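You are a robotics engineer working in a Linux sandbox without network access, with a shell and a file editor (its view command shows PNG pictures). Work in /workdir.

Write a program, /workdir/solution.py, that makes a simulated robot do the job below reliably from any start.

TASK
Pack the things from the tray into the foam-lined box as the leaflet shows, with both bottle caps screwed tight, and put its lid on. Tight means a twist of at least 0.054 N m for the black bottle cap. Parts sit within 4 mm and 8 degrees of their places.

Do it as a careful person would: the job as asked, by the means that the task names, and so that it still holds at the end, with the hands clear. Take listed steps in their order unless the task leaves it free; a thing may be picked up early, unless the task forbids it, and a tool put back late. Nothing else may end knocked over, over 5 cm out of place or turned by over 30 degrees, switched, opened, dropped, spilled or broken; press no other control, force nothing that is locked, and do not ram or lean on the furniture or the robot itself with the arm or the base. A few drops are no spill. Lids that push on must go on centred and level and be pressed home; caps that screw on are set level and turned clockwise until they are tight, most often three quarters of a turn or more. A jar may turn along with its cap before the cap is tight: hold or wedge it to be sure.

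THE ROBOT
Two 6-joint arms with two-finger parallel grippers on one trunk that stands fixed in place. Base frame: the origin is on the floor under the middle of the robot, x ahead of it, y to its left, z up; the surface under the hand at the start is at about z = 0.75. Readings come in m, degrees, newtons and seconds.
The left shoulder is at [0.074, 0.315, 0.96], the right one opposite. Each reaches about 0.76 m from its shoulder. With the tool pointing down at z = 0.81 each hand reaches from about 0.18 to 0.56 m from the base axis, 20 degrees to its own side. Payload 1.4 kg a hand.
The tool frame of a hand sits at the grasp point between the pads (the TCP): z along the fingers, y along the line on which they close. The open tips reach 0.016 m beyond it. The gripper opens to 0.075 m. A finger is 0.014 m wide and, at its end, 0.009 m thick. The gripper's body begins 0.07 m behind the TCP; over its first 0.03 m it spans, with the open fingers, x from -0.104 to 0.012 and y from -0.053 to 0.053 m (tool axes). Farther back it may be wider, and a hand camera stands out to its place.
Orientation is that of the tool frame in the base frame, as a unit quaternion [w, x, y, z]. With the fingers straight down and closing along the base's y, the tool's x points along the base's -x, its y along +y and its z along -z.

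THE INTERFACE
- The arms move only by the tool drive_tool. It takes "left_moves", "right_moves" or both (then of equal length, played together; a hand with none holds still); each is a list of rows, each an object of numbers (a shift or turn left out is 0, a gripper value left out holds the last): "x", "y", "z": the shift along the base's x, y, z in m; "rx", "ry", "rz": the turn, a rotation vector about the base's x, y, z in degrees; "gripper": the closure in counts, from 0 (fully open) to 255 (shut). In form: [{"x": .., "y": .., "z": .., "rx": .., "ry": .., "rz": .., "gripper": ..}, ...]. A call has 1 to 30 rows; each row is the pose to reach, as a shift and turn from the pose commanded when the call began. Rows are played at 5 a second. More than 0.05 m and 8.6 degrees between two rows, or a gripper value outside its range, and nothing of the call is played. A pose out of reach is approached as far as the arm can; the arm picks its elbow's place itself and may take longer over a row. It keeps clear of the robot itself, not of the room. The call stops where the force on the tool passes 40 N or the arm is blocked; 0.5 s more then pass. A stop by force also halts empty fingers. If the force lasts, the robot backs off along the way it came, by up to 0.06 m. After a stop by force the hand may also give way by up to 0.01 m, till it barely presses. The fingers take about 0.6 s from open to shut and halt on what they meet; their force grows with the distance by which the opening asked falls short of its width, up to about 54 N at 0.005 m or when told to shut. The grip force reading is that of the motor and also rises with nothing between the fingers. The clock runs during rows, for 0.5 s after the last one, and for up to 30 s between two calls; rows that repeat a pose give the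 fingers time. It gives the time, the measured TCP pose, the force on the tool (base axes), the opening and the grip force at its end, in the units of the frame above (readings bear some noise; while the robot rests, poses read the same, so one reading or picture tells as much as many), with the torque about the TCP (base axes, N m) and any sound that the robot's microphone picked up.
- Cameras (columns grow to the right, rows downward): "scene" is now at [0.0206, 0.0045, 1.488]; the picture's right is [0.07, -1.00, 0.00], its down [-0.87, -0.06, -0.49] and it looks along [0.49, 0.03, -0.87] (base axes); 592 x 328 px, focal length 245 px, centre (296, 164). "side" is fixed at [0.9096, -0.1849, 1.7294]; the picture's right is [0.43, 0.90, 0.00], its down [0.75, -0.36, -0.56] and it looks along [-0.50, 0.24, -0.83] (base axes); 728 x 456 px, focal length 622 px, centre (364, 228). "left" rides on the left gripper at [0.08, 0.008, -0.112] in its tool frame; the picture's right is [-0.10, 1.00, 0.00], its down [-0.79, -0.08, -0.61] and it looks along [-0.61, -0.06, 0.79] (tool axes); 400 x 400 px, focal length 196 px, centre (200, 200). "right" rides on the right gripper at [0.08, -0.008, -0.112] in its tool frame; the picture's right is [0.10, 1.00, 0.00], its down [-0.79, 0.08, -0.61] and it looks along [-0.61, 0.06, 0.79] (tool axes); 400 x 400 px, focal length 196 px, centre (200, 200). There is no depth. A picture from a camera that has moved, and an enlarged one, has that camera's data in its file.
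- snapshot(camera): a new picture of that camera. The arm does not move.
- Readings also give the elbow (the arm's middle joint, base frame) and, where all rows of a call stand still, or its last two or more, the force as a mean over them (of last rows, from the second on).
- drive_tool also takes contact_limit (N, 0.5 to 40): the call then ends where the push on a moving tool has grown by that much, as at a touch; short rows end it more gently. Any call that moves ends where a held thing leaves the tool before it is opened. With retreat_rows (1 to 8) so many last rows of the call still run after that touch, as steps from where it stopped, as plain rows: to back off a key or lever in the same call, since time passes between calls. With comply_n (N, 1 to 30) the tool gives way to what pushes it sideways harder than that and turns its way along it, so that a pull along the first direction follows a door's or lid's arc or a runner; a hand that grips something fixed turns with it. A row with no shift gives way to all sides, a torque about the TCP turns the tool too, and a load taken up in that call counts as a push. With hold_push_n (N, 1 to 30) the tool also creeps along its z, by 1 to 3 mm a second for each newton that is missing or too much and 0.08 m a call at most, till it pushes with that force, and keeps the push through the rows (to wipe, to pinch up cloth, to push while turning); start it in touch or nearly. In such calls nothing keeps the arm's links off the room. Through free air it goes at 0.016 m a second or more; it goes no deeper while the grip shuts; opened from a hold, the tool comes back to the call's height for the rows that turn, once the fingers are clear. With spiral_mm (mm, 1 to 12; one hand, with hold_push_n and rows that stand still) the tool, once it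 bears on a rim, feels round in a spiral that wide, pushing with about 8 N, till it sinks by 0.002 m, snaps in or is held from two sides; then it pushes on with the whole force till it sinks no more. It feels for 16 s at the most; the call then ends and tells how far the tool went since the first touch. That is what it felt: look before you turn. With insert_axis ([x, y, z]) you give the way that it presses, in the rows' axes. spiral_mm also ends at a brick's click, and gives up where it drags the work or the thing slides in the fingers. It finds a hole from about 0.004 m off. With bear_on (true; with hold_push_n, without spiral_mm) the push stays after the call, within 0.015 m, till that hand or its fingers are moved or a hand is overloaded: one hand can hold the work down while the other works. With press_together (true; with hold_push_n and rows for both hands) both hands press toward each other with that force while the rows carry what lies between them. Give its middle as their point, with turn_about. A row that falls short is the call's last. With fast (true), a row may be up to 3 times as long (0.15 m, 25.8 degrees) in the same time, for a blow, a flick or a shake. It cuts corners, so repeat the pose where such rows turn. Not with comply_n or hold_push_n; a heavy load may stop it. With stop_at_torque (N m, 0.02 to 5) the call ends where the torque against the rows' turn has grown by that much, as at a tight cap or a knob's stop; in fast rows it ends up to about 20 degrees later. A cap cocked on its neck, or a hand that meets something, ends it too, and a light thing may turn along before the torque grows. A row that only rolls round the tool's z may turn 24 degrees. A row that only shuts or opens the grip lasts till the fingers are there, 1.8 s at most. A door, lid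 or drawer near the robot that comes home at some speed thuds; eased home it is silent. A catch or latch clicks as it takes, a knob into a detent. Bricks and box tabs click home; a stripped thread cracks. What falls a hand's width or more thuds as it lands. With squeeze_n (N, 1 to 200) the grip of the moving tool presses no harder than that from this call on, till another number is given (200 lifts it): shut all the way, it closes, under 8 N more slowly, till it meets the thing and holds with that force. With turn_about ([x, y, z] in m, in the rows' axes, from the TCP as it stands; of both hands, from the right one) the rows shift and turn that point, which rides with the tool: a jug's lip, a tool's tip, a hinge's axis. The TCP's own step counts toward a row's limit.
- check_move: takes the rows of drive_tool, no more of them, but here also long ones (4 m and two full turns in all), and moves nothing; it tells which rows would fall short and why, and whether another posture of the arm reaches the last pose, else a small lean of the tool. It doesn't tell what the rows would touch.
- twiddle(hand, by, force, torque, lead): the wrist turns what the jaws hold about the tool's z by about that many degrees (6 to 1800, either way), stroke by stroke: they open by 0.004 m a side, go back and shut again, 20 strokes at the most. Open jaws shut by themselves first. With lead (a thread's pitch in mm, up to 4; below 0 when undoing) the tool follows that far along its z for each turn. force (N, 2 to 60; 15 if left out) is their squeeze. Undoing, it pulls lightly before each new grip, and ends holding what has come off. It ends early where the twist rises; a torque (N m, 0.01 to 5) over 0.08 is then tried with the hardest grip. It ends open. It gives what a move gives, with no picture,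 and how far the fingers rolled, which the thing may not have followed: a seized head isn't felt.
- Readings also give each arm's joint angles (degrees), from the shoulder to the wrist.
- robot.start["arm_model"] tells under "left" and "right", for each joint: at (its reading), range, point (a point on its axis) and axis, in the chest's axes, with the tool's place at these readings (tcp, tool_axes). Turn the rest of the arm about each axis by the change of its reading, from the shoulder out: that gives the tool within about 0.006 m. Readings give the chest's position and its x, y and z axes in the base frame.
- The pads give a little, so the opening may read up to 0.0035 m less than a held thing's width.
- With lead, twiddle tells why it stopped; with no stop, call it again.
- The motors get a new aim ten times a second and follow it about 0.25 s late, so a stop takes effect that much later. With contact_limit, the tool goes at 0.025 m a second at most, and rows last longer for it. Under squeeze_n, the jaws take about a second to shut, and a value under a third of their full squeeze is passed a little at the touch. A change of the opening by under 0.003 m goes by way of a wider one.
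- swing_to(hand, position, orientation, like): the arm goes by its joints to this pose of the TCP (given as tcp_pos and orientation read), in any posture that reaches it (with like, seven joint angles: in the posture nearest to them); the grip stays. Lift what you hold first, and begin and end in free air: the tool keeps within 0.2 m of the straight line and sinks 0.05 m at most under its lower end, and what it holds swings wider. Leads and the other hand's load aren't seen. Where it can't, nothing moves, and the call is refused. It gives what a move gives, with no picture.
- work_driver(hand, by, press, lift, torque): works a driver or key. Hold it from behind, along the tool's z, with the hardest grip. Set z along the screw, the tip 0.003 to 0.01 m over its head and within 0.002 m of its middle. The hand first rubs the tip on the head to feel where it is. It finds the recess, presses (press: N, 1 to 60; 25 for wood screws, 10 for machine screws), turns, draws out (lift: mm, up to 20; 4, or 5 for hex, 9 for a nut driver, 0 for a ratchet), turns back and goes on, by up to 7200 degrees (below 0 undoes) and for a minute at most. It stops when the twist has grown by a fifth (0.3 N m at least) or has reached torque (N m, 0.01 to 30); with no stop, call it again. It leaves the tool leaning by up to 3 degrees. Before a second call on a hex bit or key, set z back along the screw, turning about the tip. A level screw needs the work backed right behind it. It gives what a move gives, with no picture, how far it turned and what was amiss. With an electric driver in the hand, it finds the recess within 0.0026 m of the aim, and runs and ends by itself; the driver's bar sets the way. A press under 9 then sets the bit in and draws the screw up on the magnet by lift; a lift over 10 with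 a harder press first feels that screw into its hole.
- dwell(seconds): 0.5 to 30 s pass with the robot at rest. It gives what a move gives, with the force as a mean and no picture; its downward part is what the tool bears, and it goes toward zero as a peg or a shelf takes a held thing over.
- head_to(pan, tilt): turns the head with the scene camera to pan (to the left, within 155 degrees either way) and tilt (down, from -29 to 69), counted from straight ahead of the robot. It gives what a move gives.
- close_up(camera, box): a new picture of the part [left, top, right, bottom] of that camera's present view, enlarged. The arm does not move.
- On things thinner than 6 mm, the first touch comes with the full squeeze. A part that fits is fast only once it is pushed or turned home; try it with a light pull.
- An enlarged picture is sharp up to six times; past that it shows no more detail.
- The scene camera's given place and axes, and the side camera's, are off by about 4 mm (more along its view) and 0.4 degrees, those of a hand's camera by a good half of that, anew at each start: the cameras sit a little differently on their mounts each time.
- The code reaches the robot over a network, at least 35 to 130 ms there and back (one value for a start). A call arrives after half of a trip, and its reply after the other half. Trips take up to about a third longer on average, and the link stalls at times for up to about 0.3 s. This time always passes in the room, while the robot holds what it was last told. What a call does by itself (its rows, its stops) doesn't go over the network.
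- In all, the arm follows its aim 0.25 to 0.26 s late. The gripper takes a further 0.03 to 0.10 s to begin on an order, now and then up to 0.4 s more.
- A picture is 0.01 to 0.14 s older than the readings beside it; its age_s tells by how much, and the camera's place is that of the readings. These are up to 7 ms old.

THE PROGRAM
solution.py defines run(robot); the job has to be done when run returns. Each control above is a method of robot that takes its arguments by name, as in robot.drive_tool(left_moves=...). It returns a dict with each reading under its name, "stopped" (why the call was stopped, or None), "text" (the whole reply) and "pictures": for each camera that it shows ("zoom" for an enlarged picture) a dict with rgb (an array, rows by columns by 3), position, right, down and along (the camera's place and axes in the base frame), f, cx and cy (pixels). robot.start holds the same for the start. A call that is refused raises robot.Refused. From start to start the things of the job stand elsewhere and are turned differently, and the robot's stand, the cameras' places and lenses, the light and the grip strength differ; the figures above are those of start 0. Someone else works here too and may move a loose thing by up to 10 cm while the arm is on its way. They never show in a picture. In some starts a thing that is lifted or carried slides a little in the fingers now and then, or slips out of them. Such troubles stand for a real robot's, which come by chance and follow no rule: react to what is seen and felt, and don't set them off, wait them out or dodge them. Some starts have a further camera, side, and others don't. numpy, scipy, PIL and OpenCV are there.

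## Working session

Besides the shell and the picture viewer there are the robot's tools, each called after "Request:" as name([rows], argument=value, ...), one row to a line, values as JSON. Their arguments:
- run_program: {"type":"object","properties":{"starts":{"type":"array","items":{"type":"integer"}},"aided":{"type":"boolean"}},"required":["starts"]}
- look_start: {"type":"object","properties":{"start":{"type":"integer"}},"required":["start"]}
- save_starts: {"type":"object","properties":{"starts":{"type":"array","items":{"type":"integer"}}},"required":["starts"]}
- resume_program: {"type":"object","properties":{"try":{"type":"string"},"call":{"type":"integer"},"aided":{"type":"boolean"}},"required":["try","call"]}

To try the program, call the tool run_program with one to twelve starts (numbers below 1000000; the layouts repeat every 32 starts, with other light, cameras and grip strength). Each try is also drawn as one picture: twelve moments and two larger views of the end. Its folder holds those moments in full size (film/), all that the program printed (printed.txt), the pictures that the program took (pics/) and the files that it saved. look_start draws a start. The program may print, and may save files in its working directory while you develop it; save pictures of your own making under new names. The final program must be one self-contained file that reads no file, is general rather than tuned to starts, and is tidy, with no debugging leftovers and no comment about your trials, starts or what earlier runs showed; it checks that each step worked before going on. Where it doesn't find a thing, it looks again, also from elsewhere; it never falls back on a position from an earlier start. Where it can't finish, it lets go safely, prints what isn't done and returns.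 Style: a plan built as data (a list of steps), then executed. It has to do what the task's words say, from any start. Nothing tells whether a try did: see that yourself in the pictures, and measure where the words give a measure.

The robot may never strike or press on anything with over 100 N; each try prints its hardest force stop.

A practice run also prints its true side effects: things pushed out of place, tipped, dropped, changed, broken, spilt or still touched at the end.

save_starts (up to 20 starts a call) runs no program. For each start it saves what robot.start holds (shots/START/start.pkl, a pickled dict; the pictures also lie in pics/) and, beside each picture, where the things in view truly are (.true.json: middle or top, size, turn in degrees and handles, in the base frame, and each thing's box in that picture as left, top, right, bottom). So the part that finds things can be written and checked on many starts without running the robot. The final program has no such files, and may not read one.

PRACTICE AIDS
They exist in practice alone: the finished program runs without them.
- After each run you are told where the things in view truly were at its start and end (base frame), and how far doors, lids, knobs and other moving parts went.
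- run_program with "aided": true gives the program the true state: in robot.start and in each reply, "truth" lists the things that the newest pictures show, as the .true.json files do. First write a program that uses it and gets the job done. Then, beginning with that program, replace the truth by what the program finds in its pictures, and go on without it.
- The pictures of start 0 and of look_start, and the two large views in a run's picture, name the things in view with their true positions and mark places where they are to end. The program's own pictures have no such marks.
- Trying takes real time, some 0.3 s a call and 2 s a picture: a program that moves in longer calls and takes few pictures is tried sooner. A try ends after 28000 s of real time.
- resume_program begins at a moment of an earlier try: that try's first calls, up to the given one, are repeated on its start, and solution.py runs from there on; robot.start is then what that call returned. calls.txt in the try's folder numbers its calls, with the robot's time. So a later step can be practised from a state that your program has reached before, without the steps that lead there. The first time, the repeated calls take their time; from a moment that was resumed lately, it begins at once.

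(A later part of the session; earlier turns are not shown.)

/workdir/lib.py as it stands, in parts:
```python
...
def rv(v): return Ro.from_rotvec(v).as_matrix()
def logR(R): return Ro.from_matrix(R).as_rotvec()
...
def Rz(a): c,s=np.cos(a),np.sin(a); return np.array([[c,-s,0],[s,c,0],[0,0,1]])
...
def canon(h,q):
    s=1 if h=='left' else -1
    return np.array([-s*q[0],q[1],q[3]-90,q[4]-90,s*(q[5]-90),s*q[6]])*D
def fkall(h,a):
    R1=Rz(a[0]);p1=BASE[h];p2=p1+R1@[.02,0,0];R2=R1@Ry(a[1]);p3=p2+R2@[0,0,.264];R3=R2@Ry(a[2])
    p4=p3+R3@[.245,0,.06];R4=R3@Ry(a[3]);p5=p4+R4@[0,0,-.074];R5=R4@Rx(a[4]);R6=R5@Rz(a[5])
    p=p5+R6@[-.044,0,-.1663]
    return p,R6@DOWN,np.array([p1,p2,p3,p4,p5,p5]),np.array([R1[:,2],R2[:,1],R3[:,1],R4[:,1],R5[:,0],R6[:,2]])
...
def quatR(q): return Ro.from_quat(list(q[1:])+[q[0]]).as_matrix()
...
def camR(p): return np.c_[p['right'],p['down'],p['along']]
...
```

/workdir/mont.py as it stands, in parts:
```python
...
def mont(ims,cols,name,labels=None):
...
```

View /workdir/v/a.png

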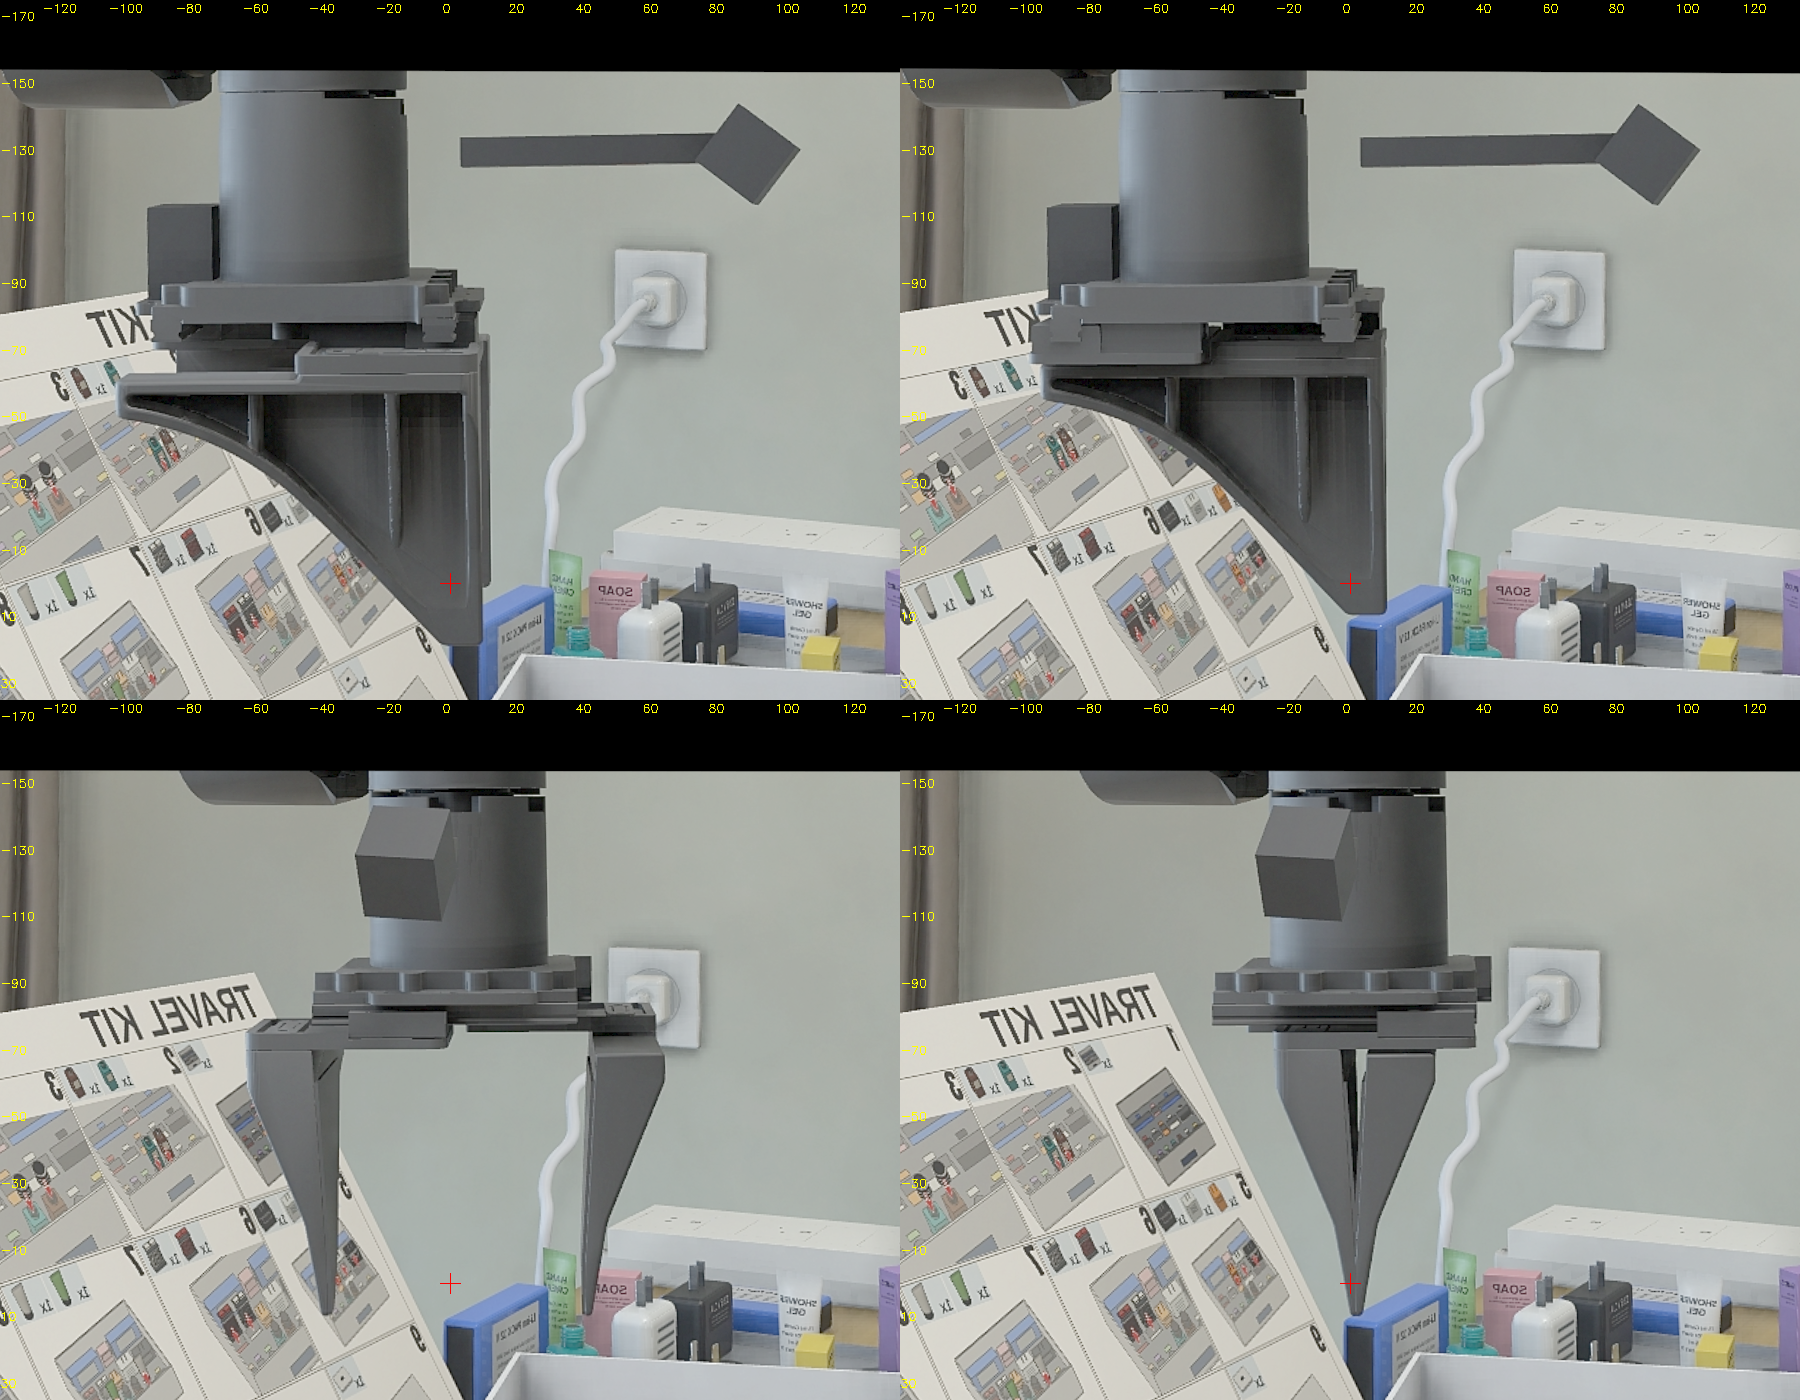

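```bash
cd /workdir; cat > vis0.py <<'E'
from lib import *
PK=dict(batL=(-76.6,56,105,25),soap=(0,56,36,22),batR=(76.6,56,105,25),adaptor=(-97.5,0,62,32),heater=(-33,0,52,29),charger=(15.5,0,29,29),wreel=(58,0,40,20),rreel=(106.5,0,40,20),
 yellow=(-104.4,-60,42,20),wtube=(-57.6,-60,24,0),brown=(-18,-60,26,26),teal=(18,-60,26,26),gtube=(55.8,-60,24,0),purple=(89.6,-60,20,28),beige=(118.4,-60,22,22))
def seg(a,b,step,m=1.2):
    a=np.array(a,float);b=np.array(b,float);L=np.linalg.norm(b-a);n=max(1,int((L-2*m)/step+.5));t=(m+(np.arange(n)+.5)*(L-2*m)/n)/L
    return np.c_[a+t[:,None]*(b-a),np.tile((b-a)/L,(n,1))]
def rectangle(x,y,w,h,z,step):
    c=[(x-w/2,y-h/2,z),(x+w/2,y-h/2,z),(x+w/2,y+h/2,z),(x-w/2,y+h/2,z)]
    return [seg(c[i],c[(i+1)%4],step) for i in range(4)]
def boxmodel(zf=35,c=10,wall=3,PK=PK,zl=.3):
    S=[];ids=[]
    for k,(x,y,w,h) in PK.items():
        y+=c
        if h: e=rectangle(x,y,w,h,zf,4)
        else:
            a=np.arange(16)*np.pi/8;e=[np.c_[x+w/2*np.cos(a),y+w/2*np.sin(a),0*a+zf,-np.sin(a),np.cos(a),0*a]]
        S+=e;ids+=[(k,'p',i) for i in range(len(e))]
        S+=rectangle(x,y+(h or w)/2+7,18,8,zf+zl,4);ids+=[(k,'l',i) for i in range(4)]
    S+=rectangle(0,0,276,196,90,8)+rectangle(0,0,276-2*wall,196-2*wall,90,8);ids+=[('out','r',i) for i in range(4)]+[('in','r',i) for i in range(4)]
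    I=np.concatenate([[j]*len(s) for j,s in enumerate(S)]);S=np.vstack(S)
    return S[:,:3]/1000,S[:,3:],I,ids
def gripmask():
    m=np.zeros((400,400),np.uint8);cv2.fillPoly(m,[np.array([(200,165),(140,235),(135,275),(85,290),(85,400),(315,400),(315,290),(265,275),(260,235)])],1);return m
def visible(X,c):
    t=(.09-X[:,2])/(c[2]-X[:,2]);H=X+t[:,None]*(c-X)
    return (X[:,2]>.089)|((abs(H[:,0])<.133)&(abs(H[:,1])<.093))
class V:
    def __init__(s,p,mask=None):
        s.f=p['f'];s.c0=np.array([p['cx']-.5,p['cy']-.5]);s.im=np.sqrt(cv2.GaussianBlur(p['rgb'].astype(np.float32),(0,0),.6)+4);s.mask=mask
    def pr(s,R,t,X,T):
        Y=X@R.T+t;TT=T@R.T;u=Y[:,:2]/Y[:,2:];d=TT[:,:2]-u*TT[:,2:];d/=np.linalg.norm(d,axis=1)[:,None]
        uv=u*s.f+s.c0;h,w=s.im.shape[:2]
        okk=(Y[:,2]>.02)&(uv>3).all(1)&(uv<[w-4,h-4]).all(1)
        if s.mask is not None: okk[okk]=s.mask[uv[okk,1].astype(int),uv[okk,0].astype(int)]==0
        return Y,uv,np.c_[-d[:,1],d[:,0]],okk
    def peaks(s,uv,n,r):
        o=np.arange(-r-1,r+1.01,.5);t=np.c_[n[:,1],-n[:,0]];P=0
        for k in (-1,0,1):
            m=(uv[:,None]+o[None,:,None]*n[:,None]+k*t[:,None]).astype(np.float32);P=P+cv2.remap(s.im,m[...,0],m[...,1],cv2.INTER_CUBIC)/3
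        g=np.linalg.norm(P[:,2:]-P[:,:-2],axis=2);a,b,c=g[:,:-2],g[:,1:-1],g[:,2:]
        pk=(b>a)&(b>=c);off=o[2:-2]+.25*(a-c)/np.minimum(a-2*b+c,-1e-6)
        return off,np.where(pk,b,0)
    def coarse(s,uv,n,r):
        if not hasattr(s,'E'):
            gx=cv2.Sobel(s.im,-1,1,0)/8;gy=cv2.Sobel(s.im,-1,0,1)/8;s.E=[]
            for k in range(8):
                a=k*np.pi/8;g=np.linalg.norm(gx*np.cos(a)+gy*np.sin(a),axis=2);h=np.linalg.norm(-gx*np.sin(a)+gy*np.cos(a),axis=2)
                e=np.maximum(g-h,0);e=e/(e+.4)
                s.E.append(np.pad(cv2.GaussianBlur(e.astype(np.float32),(0,0),1.2),60))
        k=np.round(np.arctan2(n[:,1],n[:,0])/np.pi*8).astype(int)%8;S=0
        for (x,y),kk in zip(np.round(uv).astype(int)+60,k): S=S+s.E[kk][y-r:y+r+1,x-r:x+r+1]
        j,i=np.unravel_index(np.argmax(S),S.shape);return S[j,i]/len(uv),np.array([i-r,j-r])
def fit(v,R,t,X,T,sig=(3,2,1.5,1,.7,.5,.5),ret=False):
    for sg in sig:
        Y,uv,n,k=v.pr(R,t,X,T);k&=visible(X,-R.T@t);Y,uv,n=Y[k],uv[k],n[k]
        off,g=v.peaks(uv,n,int(2*sg+1.5));sc=g/(g+.5)*np.exp(-off**2/(2*(sg+.5)**2));j=sc.argmax(1);i=np.arange(len(j));d=off[i,j];gg=g[i,j]
        Jp=v.f/Y[:,2:]*np.c_[n,-(n*Y[:,:2]).sum(1)/Y[:,2]];J=np.c_[np.cross(Y,Jp),Jp];x=np.zeros(6)
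        for it in range(3):
            w=gg**2/(gg**2+.2)/(1+((d-J@x)/sg)**2)**2;H=J.T@(J*w[:,None]);x=np.linalg.solve(H+np.eye(6),J.T@(w*d))
        dR=rv(x[:3]);R=dR@R;t=dR@t+x[3:]
    r=d-J@x
    if ret: return R,t,np.where(k)[0],r,w,J,Jp
    return R,t,w.sum()/len(w),np.sqrt((w*r*r).sum()/w.sum()),H
def solve(v,R,t,X,T,r=30):
    best=[]
    for roll in (-5,-2.5,0,2.5,5):
      for dz in (-.008,0,.008):
        R1=Rz(roll*D)@R;t1=Rz(roll*D)@t+[0,0,dz];Y,uv,n,k=v.pr(R1,t1,X,T);k&=visible(X,-R1.T@t1)
        s,d=v.coarse(uv[k][::2],n[k][::2],r);m=(uv[k].mean(0)-v.c0)/v.f;a=np.r_[m,1];b=np.r_[m+d/v.f,1];ax=np.cross(a,b)/np.linalg.norm(a)/np.linalg.norm(b)
        best.append((s,rv(ax)@R1,rv(ax)@t1))
    best.sort(key=lambda b:-b[0])
    return max((fit(v,b[1],b[2],X,T,(4,3,3,2,2,1.5,1,.7,.5,.5)) for b in best[:3]),key=lambda r:r[2])
if __name__=='__main__':
    from mont import mont
    X,T,I,ids=boxmodel();out={};ims=[]
    for st in (6,7,1):
        log,box=pickle.load(open(f'runs/006_start{st}/log.pkl','rb'));Rb=Rz(box['yaw']*D);tb=np.r_[box['centre'][:2],.75];res=[]
        if st==1: Rb=Rz(-85*D);tb=np.array([.346,-.105,.75])
        for e in log:
            if e['tag']!='box':continue
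            p=e['pic'];v=V(p,gripmask());Rc=camR(p);R,t,q,rms,H=solve(v,Rc.T@Rb,Rc.T@(tb-p['position']),X,T)
            Rt=Rb@R.T;ct=tb-Rt@t;res.append(dict(e=e,R=R,t=t,q=q,H=H))
            if st==7:
                print(e['h'],'%.2f %.2f'%(q,rms),np.round((ct-p['position'])*1000,1),np.round(logR(Rt@Rc.T)/D,1))
                im=cv2.resize(p['rgb'],None,fx=2,fy=2);Y,uv,n,k=v.pr(R,t,X,T);k&=visible(X,-R.T@t)
                for u in uv[k]: im[int(u[1]*2+1),int(u[0]*2+1)]=(255,255,0)
                ims.append(im[:560])
        out[st]=(res,Rb,tb);print(st,np.round([r['q'] for r in res],2))
    pickle.dump(out,open('pnp.pkl','wb'));mont(ims[:4],2,'v/a.png')
E
time python3 vis0.py
```

```text
6 [0.36 0.41 0.45 0.39 0.35 0.44 0.44 0.38 0.39 0.41 0.41 0.38 0.4  0.4  0.41 0.42 0.35 0.45 0.4  0.4  0.38 0.4  0.42 0.39 0.42 0.38 0.52 0.57 0.54 0.56 0.52 0.5  0.55 0.55 0.52 0.55 0.56 0.53 0.53
 0.55 0.6  0.48 0.58 0.58 0.54 0.58 0.51 0.58 0.56 0.57 0.55 0.58]
right 0.48 0.25 [2.  4.6 8.3] [-1.3 -1.4  0.8]
right 0.46 0.26 [2.4 2.4 5.6] [-0.9 -1.4  1.2]
right 0.39 0.28 [-1.   3.2 -3.6] [-1.7 -1.8  1. ]
right 0.45 0.27 [3.6 2.1 5. ] [-0.5 -2.   0.9]
right 0.44 0.26 [-10.4   1.1  -1.7] [-0.9 -3.1  1.5]
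right 0.45 0.26 [2.3 1.6 5.4] [-1.  -1.6  0.8]
right 0.46 0.25 [-0.1 -0.2  1.9] [-1.2 -1.4  1.3]
right 0.45 0.26 [2.  0.2 8.4] [-0.4 -1.4  1. ]
right 0.38 0.28 [-0.7  0.9  4.3] [-1.3 -1.8  1. ]
right 0.43 0.27 [-4.   2.3  1.1] [-1.7 -1.8  0.6]
right 0.41 0.27 [3.4 3.3 1.2] [-1.  -1.6  1. ]
right 0.45 0.26 [-2.   2.2  2.2] [-1.7 -1.4  0.6]
right 0.41 0.28 [ 1.9 -2.1  5.4] [-0.9 -1.5  0.3]
right 0.43 0.28 [-0.4  9.2  9.6] [-1.8 -1.9  1.1]
right 0.44 0.26 [ 1.3 -0.6  5.6] [-1.4 -1.2  1.3]
right 0.31 0.32 [-8.5  8.4 -8.8] [-2.5 -3.8 -0.1]
right 0.46 0.25 [0.6 2.2 6.8] [-1.2 -1.7  0.5]
right 0.45 0.26 [3.5 2.9 9.6] [-0.8 -1.2  1.3]
right 0.45 0.27 [-1.3  3.   4.2] [-0.9 -1.6  1.5]
right 0.43 0.27 [-0.8 -3.7  2.1] [-0.2 -2.3  1. ]
right 0.34 0.29 [-2.6 -4.2 -9. ] [ 0.1 -3.6  1.5]
right 0.37 0.29 [-9.4  6.8 -9.3] [-3.  -3.5  0. ]
right 0.40 0.28 [-8.4  4.3 -3. ] [-1.1 -3.6  0.9]
right 0.49 0.24 [-3.   3.2  4.5] [-0.5 -2.5  0.5]
right 0.45 0.26 [-1.2  0.4  4. ] [-1.1 -1.7  1.4]
right 0.43 0.28 [-4.   0.   1.4] [-1.  -2.1  1.2]
left 0.16 0.29 [ 5.3 -2.7  7.4] [2.4 3.9 3.8]
left 0.32 0.29 [25.6 -1.  -0.1] [ 9.4  3.6 -0.6]
left 0.43 0.27 [39.  -5.6  9.4] [ 7.9  2.7 -0.3]
left 0.44 0.26 [24.6 11.8  3.4] [ 8.9  1.5 -0.7]
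left 0.31 0.28 [31.3 -8.  -1.4] [ 7.   8.6 -0.3]
left 0.26 0.29 [ 25.5 -28.4   5.6] [ 9.3  1.9 -0.9]
left 0.22 0.32 [-18.2 -29.1  17.9] [8.5 5.2 0.2]
left 0.49 0.26 [11.9 -0.3  1.6] [ 6.9  2.9 -1. ]
left 0.47 0.26 [19.2 11.3  1.6] [ 7.3  4.7 -0.4]
left 0.48 0.24 [20.2 11.6  4.4] [ 7.9  3.9 -0.3]
left 0.44 0.26 [21.7 11.5 -2.2] [ 8.4  2.9 -0.4]
left 0.40 0.28 [14.8  4.6  2.9] [ 7.7  1.7 -1. ]
left 0.45 0.26 [ 14.3  11.5 -18.4] [ 8.3  2.6 -1.1]
left 0.32 0.31 [ 23.8 -18.1  14.7] [ 6.1 -1.8  0.2]
left 0.44 0.28 [16.   5.9  2.8] [ 7.7  2.6 -0.7]
left 0.46 0.26 [26.6 -1.2 -3. ] [9.3 3.8 0. ]
left 0.50 0.25 [17.   3.4  3. ] [ 7.2  4.6 -1. ]
left 0.15 0.37 [ -4.   -3.2 -13.4] [7.  0.5 5.3]
left 0.41 0.26 [20.6  5.9  3.1] [ 9.3  1.3 -0.5]
left 0.47 0.25 [19.7  8.8  3.8] [ 8.9  4.5 -0.7]
left 0.46 0.25 [23.  10.2  8.7] [ 8.2  3.1 -0.4]
left 0.49 0.27 [26.1  3.2  9.2] [ 7.9  2.7 -0.7]
left 0.48 0.25 [19.2  8.1  4.6] [ 4.6  6.8 -1.4]
left 0.49 0.25 [ 22.7  -1.2 -12.2] [ 6.   5.3 -0.5]
left 0.49 0.26 [17.8  3.1 -1.3] [ 7.1  3.3 -1.2]
left 0.30 0.31 [12.7 12.1  0.5] [ 7.7  1.1 -0.1]
7 [0.48 0.46 0.39 0.45 0.44 0.45 0.46 0.45 0.38 0.43 0.41 0.45 0.41 0.43 0.44 0.31 0.46 0.45 0.45 0.43 0.34 0.37 0.4  0.49 0.45 0.43 0.16 0.32 0.43 0.44 0.31 0.26 0.22 0.49 0.47 0.48 0.44 0.4  0.45
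 0.32 0.44 0.46 0.5  0.15 0.41 0.47 0.46 0.49 0.48 0.49 0.49 0.3 ]
1 [0.2  0.14 0.24 0.28 0.19 0.11 0.32 0.13 0.26 0.14 0.28 0.16 0.28 0.16 0.13 0.26 0.28 0.28 0.2  0.22 0.21 0.26 0.29 0.24 0.28 0.22 0.29 0.36 0.33 0.37 0.33 0.31 0.32 0.28 0.23 0.33 0.32 0.31 0.29
 0.31 0.35 0.29 0.25 0.3  0.29 0.3  0.28 0.29 0.35 0.3  0.3  0.33]
real	0m52.955s
user	0m46.429s
sys	0m6.697s
```

View /workdir/v/a.png

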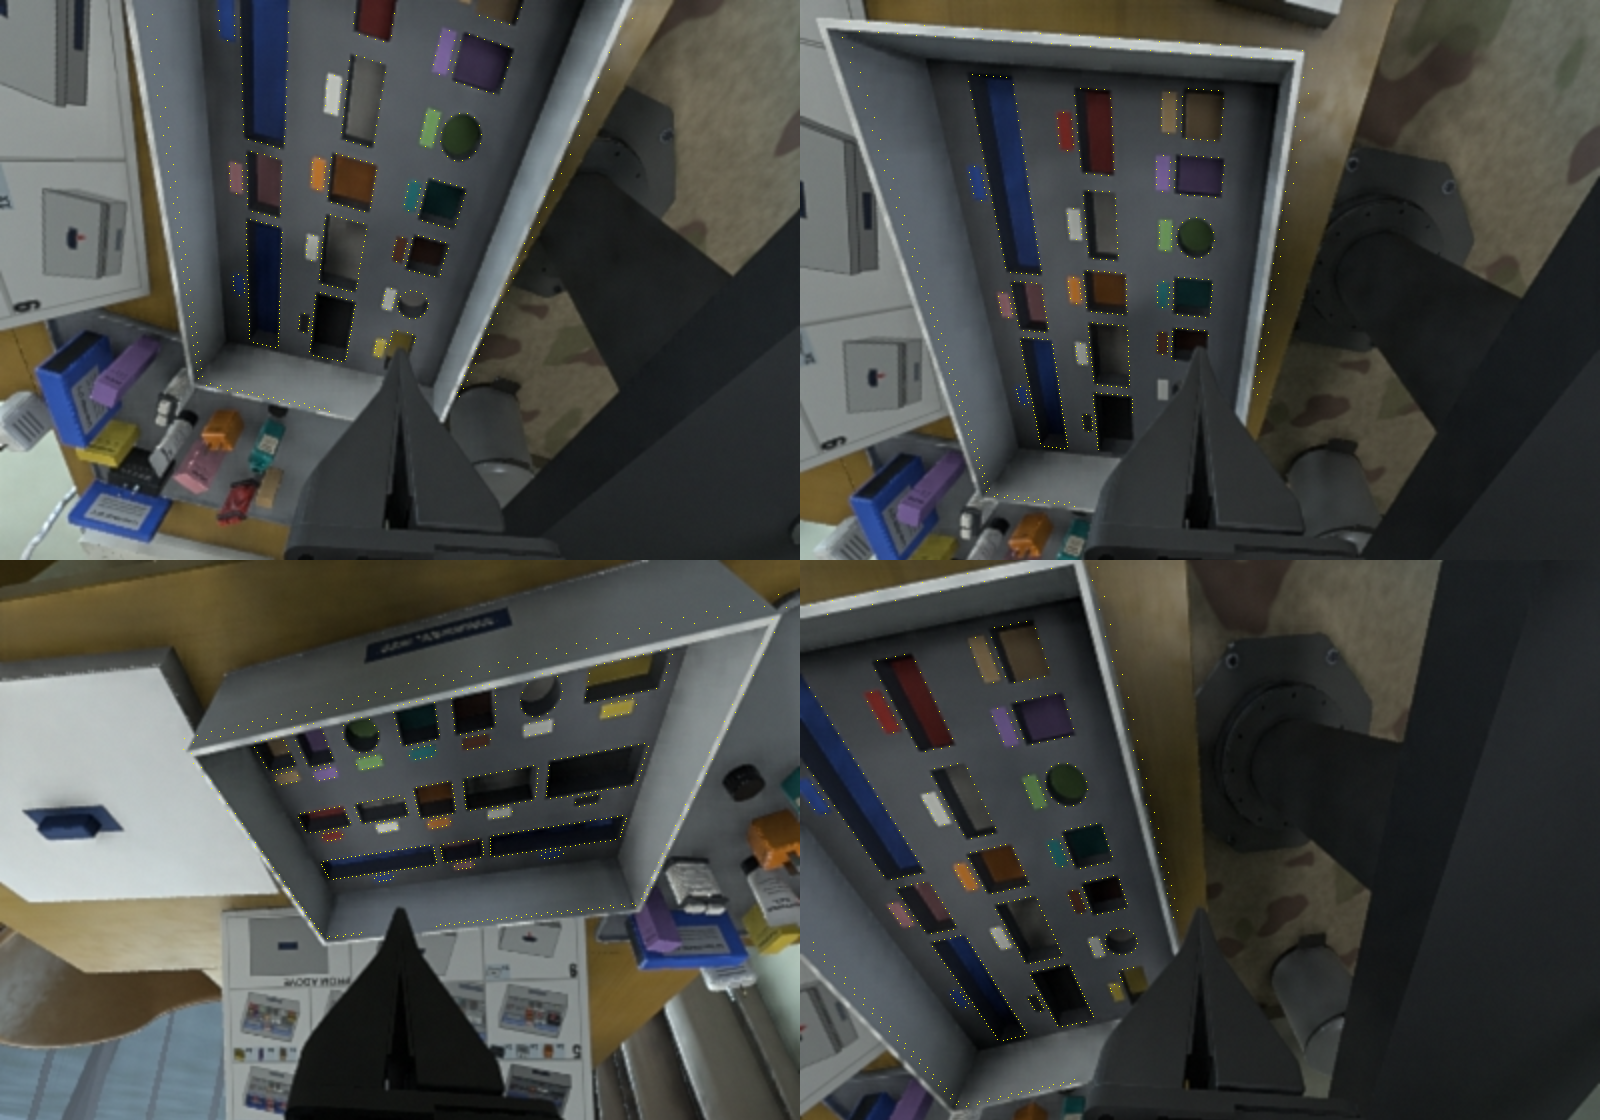

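```bash
cd /workdir; cat > t1.py <<'E'
from vis0 import *
out=pickle.load(open('pnp.pkl','rb'))
res=[r for st in (6,7) for r in out[st][0] if r['q']>.38][::3]
for r in res: r['v']=V(r['e']['pic'],gripmask())
def ev(zf,c,wall=3):
    X,T,I,ids=boxmodel(zf,c,wall);q=[]
    for r in res:
        t=r['t']+r['R']@np.array([0,10-c,35-zf])/1000
        q.append(fit(r['v'],r['R'],t,X,T,(1.5,1,.7,.5))[2])
    return np.mean(q)
for zf in (28,30,32,34,36): print(zf,np.round([ev(zf,c) for c in (2,3,4,5,6,7)],3))
E
time python3 t1.py
```

```text
28 [0.498 0.501 0.503 0.518 0.523 0.514]
30 [0.532 0.5   0.522 0.568 0.535 0.491]
32 [0.512 0.525 0.524 0.52  0.519 0.509]
34 [0.509 0.494 0.497 0.504 0.493 0.484]
36 [0.489 0.485 0.485 0.481 0.465 0.469]
real	0m12.308s
user	0m12.300s
sys	0m0.172s
```

```bash
cd /workdir; cat > t2.py <<'E'
from vis0 import *
out=pickle.load(open('pnp.pkl','rb'))
res=[r for st in (6,7) for r in out[st][0] if r['q']>.36]
for r in res: r['v']=V(r['e']['pic'],gripmask())
X,T,I,ids=boxmodel(30,5,3)
N=np.cross(T,[0,0,1.])  # outward normals
acc=np.zeros((len(ids),2,2));b=np.zeros((len(ids),2));qs=[]
for r in res:
    t=r['t']+r['R']@np.array([0,5,5])/1000
    R,t,k,rr,w,J,Jp=fit(r['v'],r['R'],t,X,T,(1.5,1,.7,.5,.5),True)
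    A=np.c_[(Jp*(N[k]@R.T)).sum(1),Jp@R[:,2]]/1000
    for j,a,ww,e in zip(I[k],A,w,rr): acc[j]+=ww*np.outer(a,a);b[j]+=ww*a*e
cur=None
for j,i in enumerate(ids):
    x=np.linalg.solve(acc[j]+np.eye(2)*1,b[j])
    if i[:2]!=cur: cur=i[:2];print('\n',cur,end=' ')
    print('%5.2f/%5.2f'%tuple(x),end='  ')
E
time python3 t2.py
```

```text
 ('batL', 'p') -0.26/ 0.24  -0.23/ 0.21  -0.18/-0.05   0.32/-0.01  
 ('batL', 'l')  0.08/-0.01  -0.06/-0.11   0.08/ 0.53   0.26/ 0.22  
 ('soap', 'p') -0.20/ 0.16  -0.29/-0.03  -0.21/ 0.05  -0.29/-0.09  
 ('soap', 'l')  0.02/-0.11   0.23/-0.01   0.09/ 0.28  -0.05/ 0.11  
 ('batR', 'p') -0.26/ 0.14   0.22/ 0.07  -0.21/-0.05  -0.23/ 0.08  
 ('batR', 'l')  0.12/ 0.01   0.48/ 0.24   0.13/ 0.51  -0.18/-0.11  
 ('adaptor', 'p') -0.30/ 0.11  -0.85/ 0.39  -0.41/ 0.14   0.08/-0.01  
 ('adaptor', 'l') -0.13/-0.02  -0.51/ 0.11  -0.20/-0.08   0.22/-0.26  
 ('heater', 'p') -0.07/-0.01  -0.19/-0.02  -0.22/-0.03  -0.14/-0.17  
 ('heater', 'l')  0.15/-0.04   0.32/-0.18   0.27/ 0.09   0.04/ 0.22  
 ('charger', 'p') -0.28/ 0.11  -0.41/ 0.12  -0.41/ 0.10  -0.31/ 0.10  
 ('charger', 'l')  0.05/ 0.03   0.29/ 0.00   0.24/ 0.14   0.01/ 0.22  
 ('wreel', 'p') -0.12/ 0.05  -0.26/-0.17  -0.29/ 0.04  -0.22/ 0.03  
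 ('wreel', 'l')  0.17/-0.03   0.23/ 0.15   0.26/ 0.08   0.10/ 0.16  
 ('rreel', 'p') -0.31/ 0.09   0.06/ 0.10  -0.43/ 0.18  -0.76/ 0.26  
 ('rreel', 'l')  0.01/-0.07   0.18/ 0.09  -0.26/ 0.01  -0.36/-0.14  
 ('yellow', 'p') -0.17/ 0.06  -0.77/ 0.07  -0.30/ 0.04   0.22/-0.16  
 ('yellow', 'l')  0.08/ 0.04  -0.18/-0.26   0.23/-0.08   0.44/ 0.11  
 ('wtube', 'p') -0.15/-0.09  
 ('wtube', 'l')  0.13/ 0.06  -0.02/-0.16   0.22/-0.08   0.33/ 0.16  
 ('brown', 'p') -0.19/ 0.07  -0.40/ 0.22  -0.40/ 0.26  -0.27/-0.01  
 ('brown', 'l')  0.00/-0.22  -0.10/ 0.15  -0.20/ 0.01  -0.05/-0.18  
 ('teal', 'p') -0.19/ 0.00  -0.41/ 0.09  -0.38/ 0.22  -0.25/ 0.08  
 ('teal', 'l')  0.02/-0.35  -0.24/ 0.16  -0.35/ 0.04  -0.03/-0.28  
 ('gtube', 'p') -0.37/ 0.06  
 ('gtube', 'l')  0.00/ 0.10   0.28/ 0.09   0.12/ 0.00  -0.21/ 0.23  
 ('purple', 'p') -0.17/-0.09  -0.04/-0.08  -0.39/ 0.15  -0.44/ 0.31  
 ('purple', 'l') -0.11/ 0.12   0.36/ 0.25   0.10/-0.03  -0.43/ 0.25  
 ('beige', 'p') -0.15/-0.06   0.12/ 0.11  -0.38/ 0.21  -0.51/ 0.54  
 ('beige', 'l')  0.02/ 0.10   0.44/ 0.22   0.10/-0.02  -0.43/ 0.26  
 ('out', 'r')  0.11/ 0.05   0.02/ 0.21   0.05/ 0.19  -0.01/ 0.18  
 ('in', 'r') -0.08/ 0.08  -0.26/ 0.02  -0.05/-0.12  -0.07/-0.13  
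real	0m3.137s
user	0m2.763s
sys	0m0.553s
```

```bash
cd /workdir; python3 - <<'E'
import re
s=open('vis0.py').read()
for a,b in [('-76.6','-77'),('(76.6','(77'),('-97.5','-98'),('106.5','107'),('-104.4','-105'),('-57.6','-58'),('55.8','56'),('89.6','90'),('118.4','119'),('zf=35,c=10','zf=30,c=5')]: s=s.replace(a,b)
s=s.replace("s.im=np.sqrt(cv2.GaussianBlur(p['rgb'].astype(np.float32),(0,0),.6)+4)","s.im=cv2.GaussianBlur(p['rgb'].astype(np.float32),(0,0),.6)/18")
s=s.replace("if st==7:","if 0:").replace(";mont(ims[:4],2,'v/a.png')","").replace("def solve(v,R,t,X,T,r=30)","def solve(v,R,t,X,T,r=45)").replace("(-5,-2.5,0,2.5,5)","(-6,-3,0,3,6)")
open('vis0.py','w').write(s)
E
time python3 vis0.py
cat > t3.py <<'E'
from vis0 import *
import sys
from scipy.optimize import least_squares
out=pickle.load(open(sys.argv[1] if len(sys.argv)>1 else 'pnp.pkl','rb'))
def grav(h,a):
    p,R,P,A=fkall(h,a)
    pts=[(P[1]+P[2])/2,(P[2]+P[3])/2,(P[3]+P[4])/2,P[4]+R@[0,0,.02],p+R@[-.04,0,-.09]];m=[1.3,1.0,.4,.35,.6]
    return np.array([sum(np.cross(x-P[j],[0,0,-9.81*mm])@A[j] for i,(x,mm) in enumerate(zip(pts,m)) if i+1>=j) for j in range(6)])
for st in out:
  res,Rb,tb=out[st]
  for h in ('right','left'):
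    rs=[r for r in res if r['e']['h']==h];qm=np.percentile([r['q'] for r in rs],80);rs=[r for r in rs if r['q']>.75*qm]
    data=[]
    for r in rs:
        rd=r['e']['rd'];p=np.array(rd[h+'_tcp_pos']);R=quatR(rd[h+'_orientation']);a=canon(h,rd[h+'_joint angles']);pic=r['e']['pic']
        a2=ik(h,p,R);a=a if a2 is None else a2
        data.append((a,R.T@(pic['position']-p),R.T@camR(pic),grav(h,a),r))
    def f(x,mode):
        o=[];Rb2=Rz(x[14]*D)@Rb;tb2=tb+[x[12]/1e3,x[13]/1e3,0]
        for a,c,Rc,g,r in data:
            p,R=fk(h,a+x[:6]*D+(x[15:21]*g*D if mode>0 else 0)+(x[21:27]*np.tanh(g/.03)*D if mode>1 else 0))
            C=p+R@(c+x[6:9]/1e3);RC=R@rv(x[9:12]*D)@Rc
            Rt=Rb2@r['R'].T;ct=tb2-Rt@r['t']
            o.append(np.r_[(ct-C)*1e3,logR(Rt@RC.T)/D*4])
        return np.r_[np.ravel(o),x[:6]/5,x[6:9]/3,x[9:12]/.4,x[12:14]/.4,x[14]/.3,x[15:]/3]
    for mode in (0,1,2):
        s=least_squares(f,np.zeros(27),args=(mode,),loss='soft_l1');e=s.fun[:6*len(data)].reshape(-1,6)/[1,1,1,4,4,4];x=s.x
        print(st,h,len(data),mode,'rms',np.round(e.std(0),2),'off',x[:6].round(1),'cam',x[6:12].round(1),'box',x[12:15].round(1),*(['k',x[15:21].round(2)] if mode else []),*(['b',x[21:].round(2)] if mode>1 else []))
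    if st==6 and h=='left': print(e.round(2))
E
python3 t3.py
```

```text
6 [0.61 0.64 0.62 0.62 0.55 0.65 0.58 0.59 0.61 0.62 0.56 0.59 0.62 0.63 0.59 0.65 0.58 0.61 0.63 0.62 0.62 0.62 0.64 0.64 0.64 0.6  0.74 0.84 0.8  0.8  0.79 0.86 0.74 0.76 0.79 0.78 0.78 0.8  0.79
 0.8  0.81 0.69 0.81 0.78 0.79 0.74 0.74 0.82 0.78 0.81 0.83 0.82]
7 [0.69 0.71 0.65 0.67 0.67 0.67 0.67 0.68 0.6  0.65 0.65 0.69 0.65 0.68 0.63 0.59 0.72 0.68 0.67 0.67 0.6  0.63 0.71 0.72 0.72 0.67 0.13 0.71 0.68 0.7  0.76 0.72 0.25 0.68 0.66 0.71 0.67 0.65 0.76
 0.76 0.71 0.71 0.74 0.72 0.69 0.7  0.71 0.7  0.72 0.75 0.71 0.67]
1 [0.39 0.26 0.38 0.38 0.14 0.15 0.4  0.15 0.38 0.12 0.37 0.17 0.41 0.14 0.21 0.38 0.39 0.38 0.19 0.17 0.31 0.38 0.41 0.32 0.38 0.18 0.47 0.5  0.44 0.52 0.43 0.45 0.44 0.44 0.42 0.45 0.44 0.45 0.43
 0.42 0.44 0.44 0.42 0.42 0.44 0.43 0.47 0.46 0.48 0.42 0.45 0.43]
6 right 26 0 rms [0.75 0.98 0.74 0.15 0.21 0.16] off [ 0.3  0.5 -0.2  1.2 -1.1  2.6] cam [ 0.3 -0.3 -0.7  0.1 -0.1 -0. ] box [-3.  -0.5 -0.2]
6 right 26 1 rms [0.72 0.87 0.69 0.13 0.14 0.16] off [ 0.3  0.4 -1.1  1.3 -1.1  2.5] cam [ 0.3 -0.2  0.5  0.  -0.1 -0. ] box [-2.9 -0.5 -0.2] k [0.   0.01 0.15 0.71 0.45 0.5 ]
6 right 26 2 rms [0.69 0.86 0.67 0.13 0.12 0.16] off [ 0.3  0.3 -0.7  1.3 -1.1  2.5] cam [ 0.3 -0.3  0.3  0.1 -0.1 -0. ] box [-2.9 -0.5 -0.2] k [-0.    0.    0.11  0.32 -0.53  0.01] b [-0.    0.11 -0.24  0.15  0.13  0.22]
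6 left 26 0 rms [0.87 0.93 0.91 0.2  0.16 0.23] off [ 0.8  0.3  0.4 -0.  -1.5 -4.2] cam [ 3.9 -3.4 -1.4 -0.   0.1  0.1] box [-0.1  0.1 -0.2]
6 left 26 1 rms [0.82 0.92 0.86 0.16 0.09 0.23] off [ 0.7 -0.4  0.1  0.1 -1.5 -4.1] cam [ 3.8 -3.4 -0.1 -0.   0.   0.1] box [-0.2  0.3 -0.2] k [ 0.    0.07  0.05  0.5   0.5  -0.33]
6 left 26 2 rms [0.83 0.92 0.87 0.15 0.1  0.23] off [ 0.7 -0.3  0.1  0.1 -1.5 -4.1] cam [ 3.8 -3.3 -0.2 -0.   0.   0.1] box [-0.2  0.3 -0.2] k [0.   0.07 0.04 0.43 0.67 0.  ] b [-0.   -0.11  0.05  0.04 -0.02 -0.1 ]
[[ 0.64  0.15 -0.76  0.29  0.05 -0.25]
 [-1.52 -0.11  0.39 -0.05 -0.17 -0.3 ]
 [-0.06  0.3  -0.26 -0.04  0.08  0.38]
 [ 0.44 -0.47 -0.32 -0.    0.03  0.36]
 [-1.11 -1.3   0.84 -0.01 -0.02  0.16]
 [-1.21 -1.    1.31  0.06 -0.15  0.03]
 [ 1.13  0.99  0.24 -0.14  0.02 -0.09]
 [ 1.56  0.92  0.7   0.03 -0.07  0.02]
 [-0.31 -1.07  2.23  0.03 -0.19  0.07]
 [ 1.19  1.13 -1.01  0.25 -0.12 -0.18]
 [-0.86 -1.91  0.8  -0.11 -0.09 -0.28]
 [ 0.03 -0.33 -0.32  0.14 -0.13  0.15]
 [-1.11 -1.56  0.25  0.14 -0.05  0.05]
 [ 1.02  0.62 -0.68  0.    0.1   0.02]
 [-0.91 -0.69  0.99 -0.06 -0.16 -0.18]
 [ 1.21  0.98 -1.89  0.33  0.03 -0.07]
 [ 0.47 -0.07 -1.09  0.27 -0.15  0.27]
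 [ 0.05 -0.46 -0.1   0.07 -0.02 -0.14]
 [-0.36 -1.31 -0.9   0.22 -0.07 -0.15]
 [ 0.02  0.63 -0.17  0.05 -0.15  0.43]
 [-0.05  0.07  0.37 -0.28 -0.08 -0.3 ]
 [-0.23  0.71  0.42 -0.11 -0.09 -0.02]
 [ 0.36  1.48  0.34 -0.    0.07  0.49]
 [ 1.17  0.31 -0.21  0.24 -0.06  0.25]
 [ 0.1  -1.47  0.45 -0.11  0.19 -0.16]
 [-0.01 -0.17 -1.06  0.23 -0.06  0.08]]
7 right 26 0 rms [0.81 0.71 0.82 0.21 0.21 0.33] off [ 0.5 -0.3  0.8 -0.8 -1.2  1. ] cam [ 1.2  0.6 -2.3  0.1 -0.2 -0. ] box [0.6 0.2 0.2]
7 right 26 1 rms [0.73 0.68 0.76 0.18 0.15 0.32] off [ 0.6 -0.9 -0.  -0.6 -1.3  1. ] cam [ 1.1  0.7 -0.4  0.1 -0.2 -0. ] box [0.3 0.1 0.2] k [0.   0.06 0.14 0.69 0.   0.66]
7 right 26 2 rms [0.69 0.7  0.77 0.17 0.14 0.33] off [ 0.6 -0.7  0.1 -0.6 -1.3  0.9] cam [ 1.2  0.7 -0.4  0.1 -0.2 -0. ] box [0.3 0.1 0.2] k [-0.    0.05  0.11  0.44 -0.65  0.03] b [-0.   -0.24  0.02  0.11  0.09  0.31]
7 left 24 0 rms [4.98 5.34 4.33 1.03 1.25 0.34] off [ 0.5  2.9 -2.7  7.6  2.3 -1.8] cam [-0.2 -0.4  1.7  0.1  0.3  0. ] box [-16.9   3.9   0.1]
7 left 24 1 rms [4.86 5.32 4.14 1.02 1.13 0.34] off [ 0.7  3.2 -9.7  8.1  2.3 -1.9] cam [-0.4 -0.5  3.1  0.2  0.3  0. ] box [-15.3   4.2   0.1] k [ 0.   -0.01  1.32 -0.23  1.56  2.  ]
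7 left 24 2 rms [4.88 5.33 4.15 1.03 1.12 0.32] off [ 0.6  2.4 -7.8  8.2  2.3 -1.9] cam [-0.2 -0.5  3.4  0.2  0.3  0. ] box [-15.6   4.1   0.1] k [-0.   -0.01  1.26  0.01  2.08  0.04] b [-0.    0.81 -1.75 -0.12 -0.04  0.73]
1 right 15 0 rms [4.   1.4  2.57 0.27 0.65 0.21] off [-7.2 -2.9  3.3 -5.3  0.4  2.7] cam [ 2.7  0.4 -4.4 -0.3  0.2 -0. ] box [63.9  0.5 -5.6]
1 right 15 1 rms [4.5  1.59 1.78 0.35 0.61 0.2 ] off [-7.  -5.4  3.6 -5.   0.5  2.8] cam [ 2.2  0.3 -1.9 -0.3  0.2 -0. ] box [60.5  0.5 -5.3] k [-0.    0.22  0.04  0.25  2.28 -0.78]
1 right 15 2 rms [4.55 1.52 1.82 0.35 0.61 0.17] off [-7.  -4.1  2.8 -5.2  0.5  2.9] cam [ 2.3  0.2 -2.7 -0.3  0.2 -0. ] box [60.5  0.5 -5.2] k [ 0.    0.22  0.05  0.07  1.5  -0.04] b [ 0.   -1.23  0.91  0.06  0.08 -1.08]
1 left 26 0 rms [1.25 0.92 1.23 0.16 0.21 0.15] off [-0.7 -0.2  1.  -1.7  1.7  1.9] cam [-0.5  1.  -4.4 -0.2 -0.1 -0. ] box [ 0.2 -0.2 -0.4]
1 left 26 1 rms [1.2  0.95 1.03 0.16 0.21 0.15] off [-0.7 -0.9  0.4 -1.5  1.7  2. ] cam [-0.6  1.1 -3.3 -0.3 -0.1 -0.1] box [ 0.1 -0.  -0.4] k [-0.    0.07  0.14  0.11  0.29  0.55]
1 left 26 2 rms [1.22 0.94 1.   0.15 0.2  0.15] off [-0.7 -0.7  0.4 -1.6  1.7  1.9] cam [-0.6  1.  -3.4 -0.2 -0.1 -0. ] box [ 0.1 -0.  -0.4] k [ 0.    0.07  0.1  -0.05 -1.42  0.  ] b [ 0.   -0.23  0.15  0.1   0.17  0.17]
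real	0m51.733s
user	0m47.186s
sys	0m4.653s
```

```bash
cd /workdir; cat > t4.py <<'E'
from vis0 import *
out=pickle.load(open('pnp.pkl','rb'))
res,Rb,tb=out[7];h='left'
for r in res:
    if r['e']['h']!=h or r['q']<.5: continue
    rd=r['e']['rd'];p=np.array(rd[h+'_tcp_pos']);R=quatR(rd[h+'_orientation']);a=canon(h,rd[h+'_joint angles']);pic=r['e']['pic']
    c,Rc=R.T@(pic['position']-p),R.T@camR(pic);Rt=Rb@r['R'].T;ct=tb-Rt@r['t'];RT=Rt@Rc.T;pT=ct-RT@c
    b=ik(h,pT,RT);print((a/D).round(1),None if b is None else ((b-a)/D).round(1),((ik(h,r['e']['cp'],r['e']['cR'])-a)/D).round(1),rd['left_ft_torque'])
E
python3 t4.py
```

```text
[-53.7  24.4  -5.6 -37.7   9.6 -57.8] [  2.1  15.9 -21.5  19.4   1.8  -3.3] [-0.1 -1.   0.7 -0.8  0.  -0.2] [0.02, 0.03, -0.01]
[-55.5  25.7  10.7 -66.7   0.4 -58.2] [  2.6   8.7 -13.4  12.2   1.2  -3.7] [-0.  -1.8  1.1 -1.9 -0.5 -0.2] [0.03, 0.0, -0.01]
[-62.4  48.7 -48.6 -16.3  14.3   8.6] [  2.3  11.8 -19.   15.1   2.   -3.4] [-0.2  0.5 -1.5  0.9  0.4  0.3] [-0.09, 0.01, 0.0]
[-29.6  13.9  19.2 -60.2  -3.4  93.3] [ 1.2  6.8 -7.4  8.5  1.8 -2.9] [ 0.4 -0.3  0.1 -0.1 -0.5  0. ] [0.04, 0.04, -0.02]
[-55.4  49.9 -54.1 -15.2  -5.7 -51.3] None [-0.2 -0.3 -0.1  8.7  0.  -0.2] [-0.3, -0.18, 0.01]
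[ -37.    33.   -23.9  -10.1   -1.7 -107.1] [  0.7   7.3 -10.   10.1   2.8  -1.7] [ 0.1  0.1  0.   4.  -0.3 -0.5] [-0.12, -0.17, 0.01]
[-40.   26.4   4.7 -64.7   6.8  20.1] [ 1.7  6.6 -8.3  9.4  1.3 -3. ] [-0.1 -0.5  0.6 -0.9  0.3  0.2] [0.01, -0.02, -0.04]
[-45.6  45.9 -30.3 -43.6  -3.1  -9.3] [  1.5   9.3 -14.6  13.6   1.8  -2.7] [-0.1  0.2  0.  -0.1 -0.4 -0.6] [-0.03, -0.06, 0.04]
[-50.9  34.9 -17.  -52.3  -2.   21.4] [  1.7   7.5 -10.3  11.2   1.5  -3.3] [-0.3 -0.4  0.4 -0.5  0.1  0.1] [0.03, 0.04, 0.0]
[-49.2  31.1 -22.2 -19.   -1.   12.5] [  1.6   8.3 -10.9  10.8   2.2  -2.9] [ 0.1 -0.3 -0.4  0.1  0.5 -0.3] [-0.07, -0.03, 0.03]
[-47.6  47.2 -48.8 -14.3   6.8  72.3] None [ 0.2  0.6 -1.7  6.3  0.1  0.2] [-0.19, -0.15, -0.08]
[-36.1  23.1   5.4 -37.5 -11.6  59.4] [  1.3   7.6 -15.   10.7   2.6  -2.6] [-0.   0.   0.5 -0.4 -0.  -0.2] [0.05, -0.08, 0.05]
[-45.7  42.9 -38.9 -12.1   5.5  27. ] [  1.7  10.9 -17.1  13.9   2.3  -2.6] [-0.3  0.4 -1.   1.5  0.6 -0.2] [-0.1, -0.04, 0.01]
[-51.9  35.5 -13.1 -48.8  13.7 -74.5] [ 2.   6.4 -7.9  9.4  1.6 -2.9] [-0.2 -0.5  0.5 -0.6  0.2 -0.3] [0.01, 0.04, 0.03]
[-36.4  38.8 -34.9 -19.1   1.9  38.9] [  0.9  10.8 -16.9  13.9   2.3  -2.4] [ 0.1  0.1  0.2 -0.1 -0.1  0.1] [0.01, -0.03, -0.02]
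[-60.1   8.7  27.1 -63.8   6.7 -33.3] [ 3.4  5.3 -4.4  7.1  0.8 -4.3] [-0.1 -0.6  0.5 -0.4 -0.  -0.8] [0.0, -0.01, 0.03]
[-57.5  12.8  12.4 -53.1   5.6  -5.9] [ 2.2  5.6 -5.3  7.7  1.5 -4. ] [ 0.   0.2 -0.1  0.1  0.   0.2] [-0.01, -0.04, -0.02]
[-49.6  47.6 -30.2 -40.3  10.2 -25. ] [  1.3   8.6 -12.   12.3   1.8  -2.8] [ 0.  -0.1 -0.2 -0.   0.6 -0.1] [-0.02, -0.03, 0.04]
[-53.   22.4  -6.2 -40.6   7.6 -14.9] [ 2.1  6.3 -7.   8.7  1.7 -3.2] [-0.2 -0.5  1.3 -0.7 -0.2  0.2] [0.03, 0.02, -0.03]
[-53.7  38.6 -17.3 -17.9   3.2 -56.2] [ 2.2  6.8 -9.1 10.   2.8 -2.6] [-0.3  0.4 -0.2  0.3  0.1 -0.3] [-0.01, -0.02, 0.0]
[-22.6  10.8  20.6 -54.3  -0.8  36.2] [ 0.2  7.1 -7.5  8.1  2.1 -1.8] [ 0.1 -0.7  0.6 -0.5  0.1  0.3] [0.04, 0.02, -0.02]
[-24.8   4.5  24.5 -58.2 -11.7  86.9] [ 1.   7.1 -6.7  7.5  1.9 -2.8] [-0.1 -0.2  0.3 -0.3 -0.4  0.1] [0.05, 0.03, -0.01]
[ -41.2   44.4  -27.5  -12.9   -2.5 -109.1] [  1.5   7.6 -11.7  11.4   2.8  -2.3] [-0.2  0.2  0.1 -0.1  0.4 -0.4] [-0.05, -0.01, 0.03]
[-49.9  17.8  10.7 -49.7  -0.4   7.8] [ 2.5  6.4 -7.   9.1  1.7 -4. ] [-0.2 -0.4  0.3 -0.2  0.2  0.3] [0.0, 0.04, -0.05]
```

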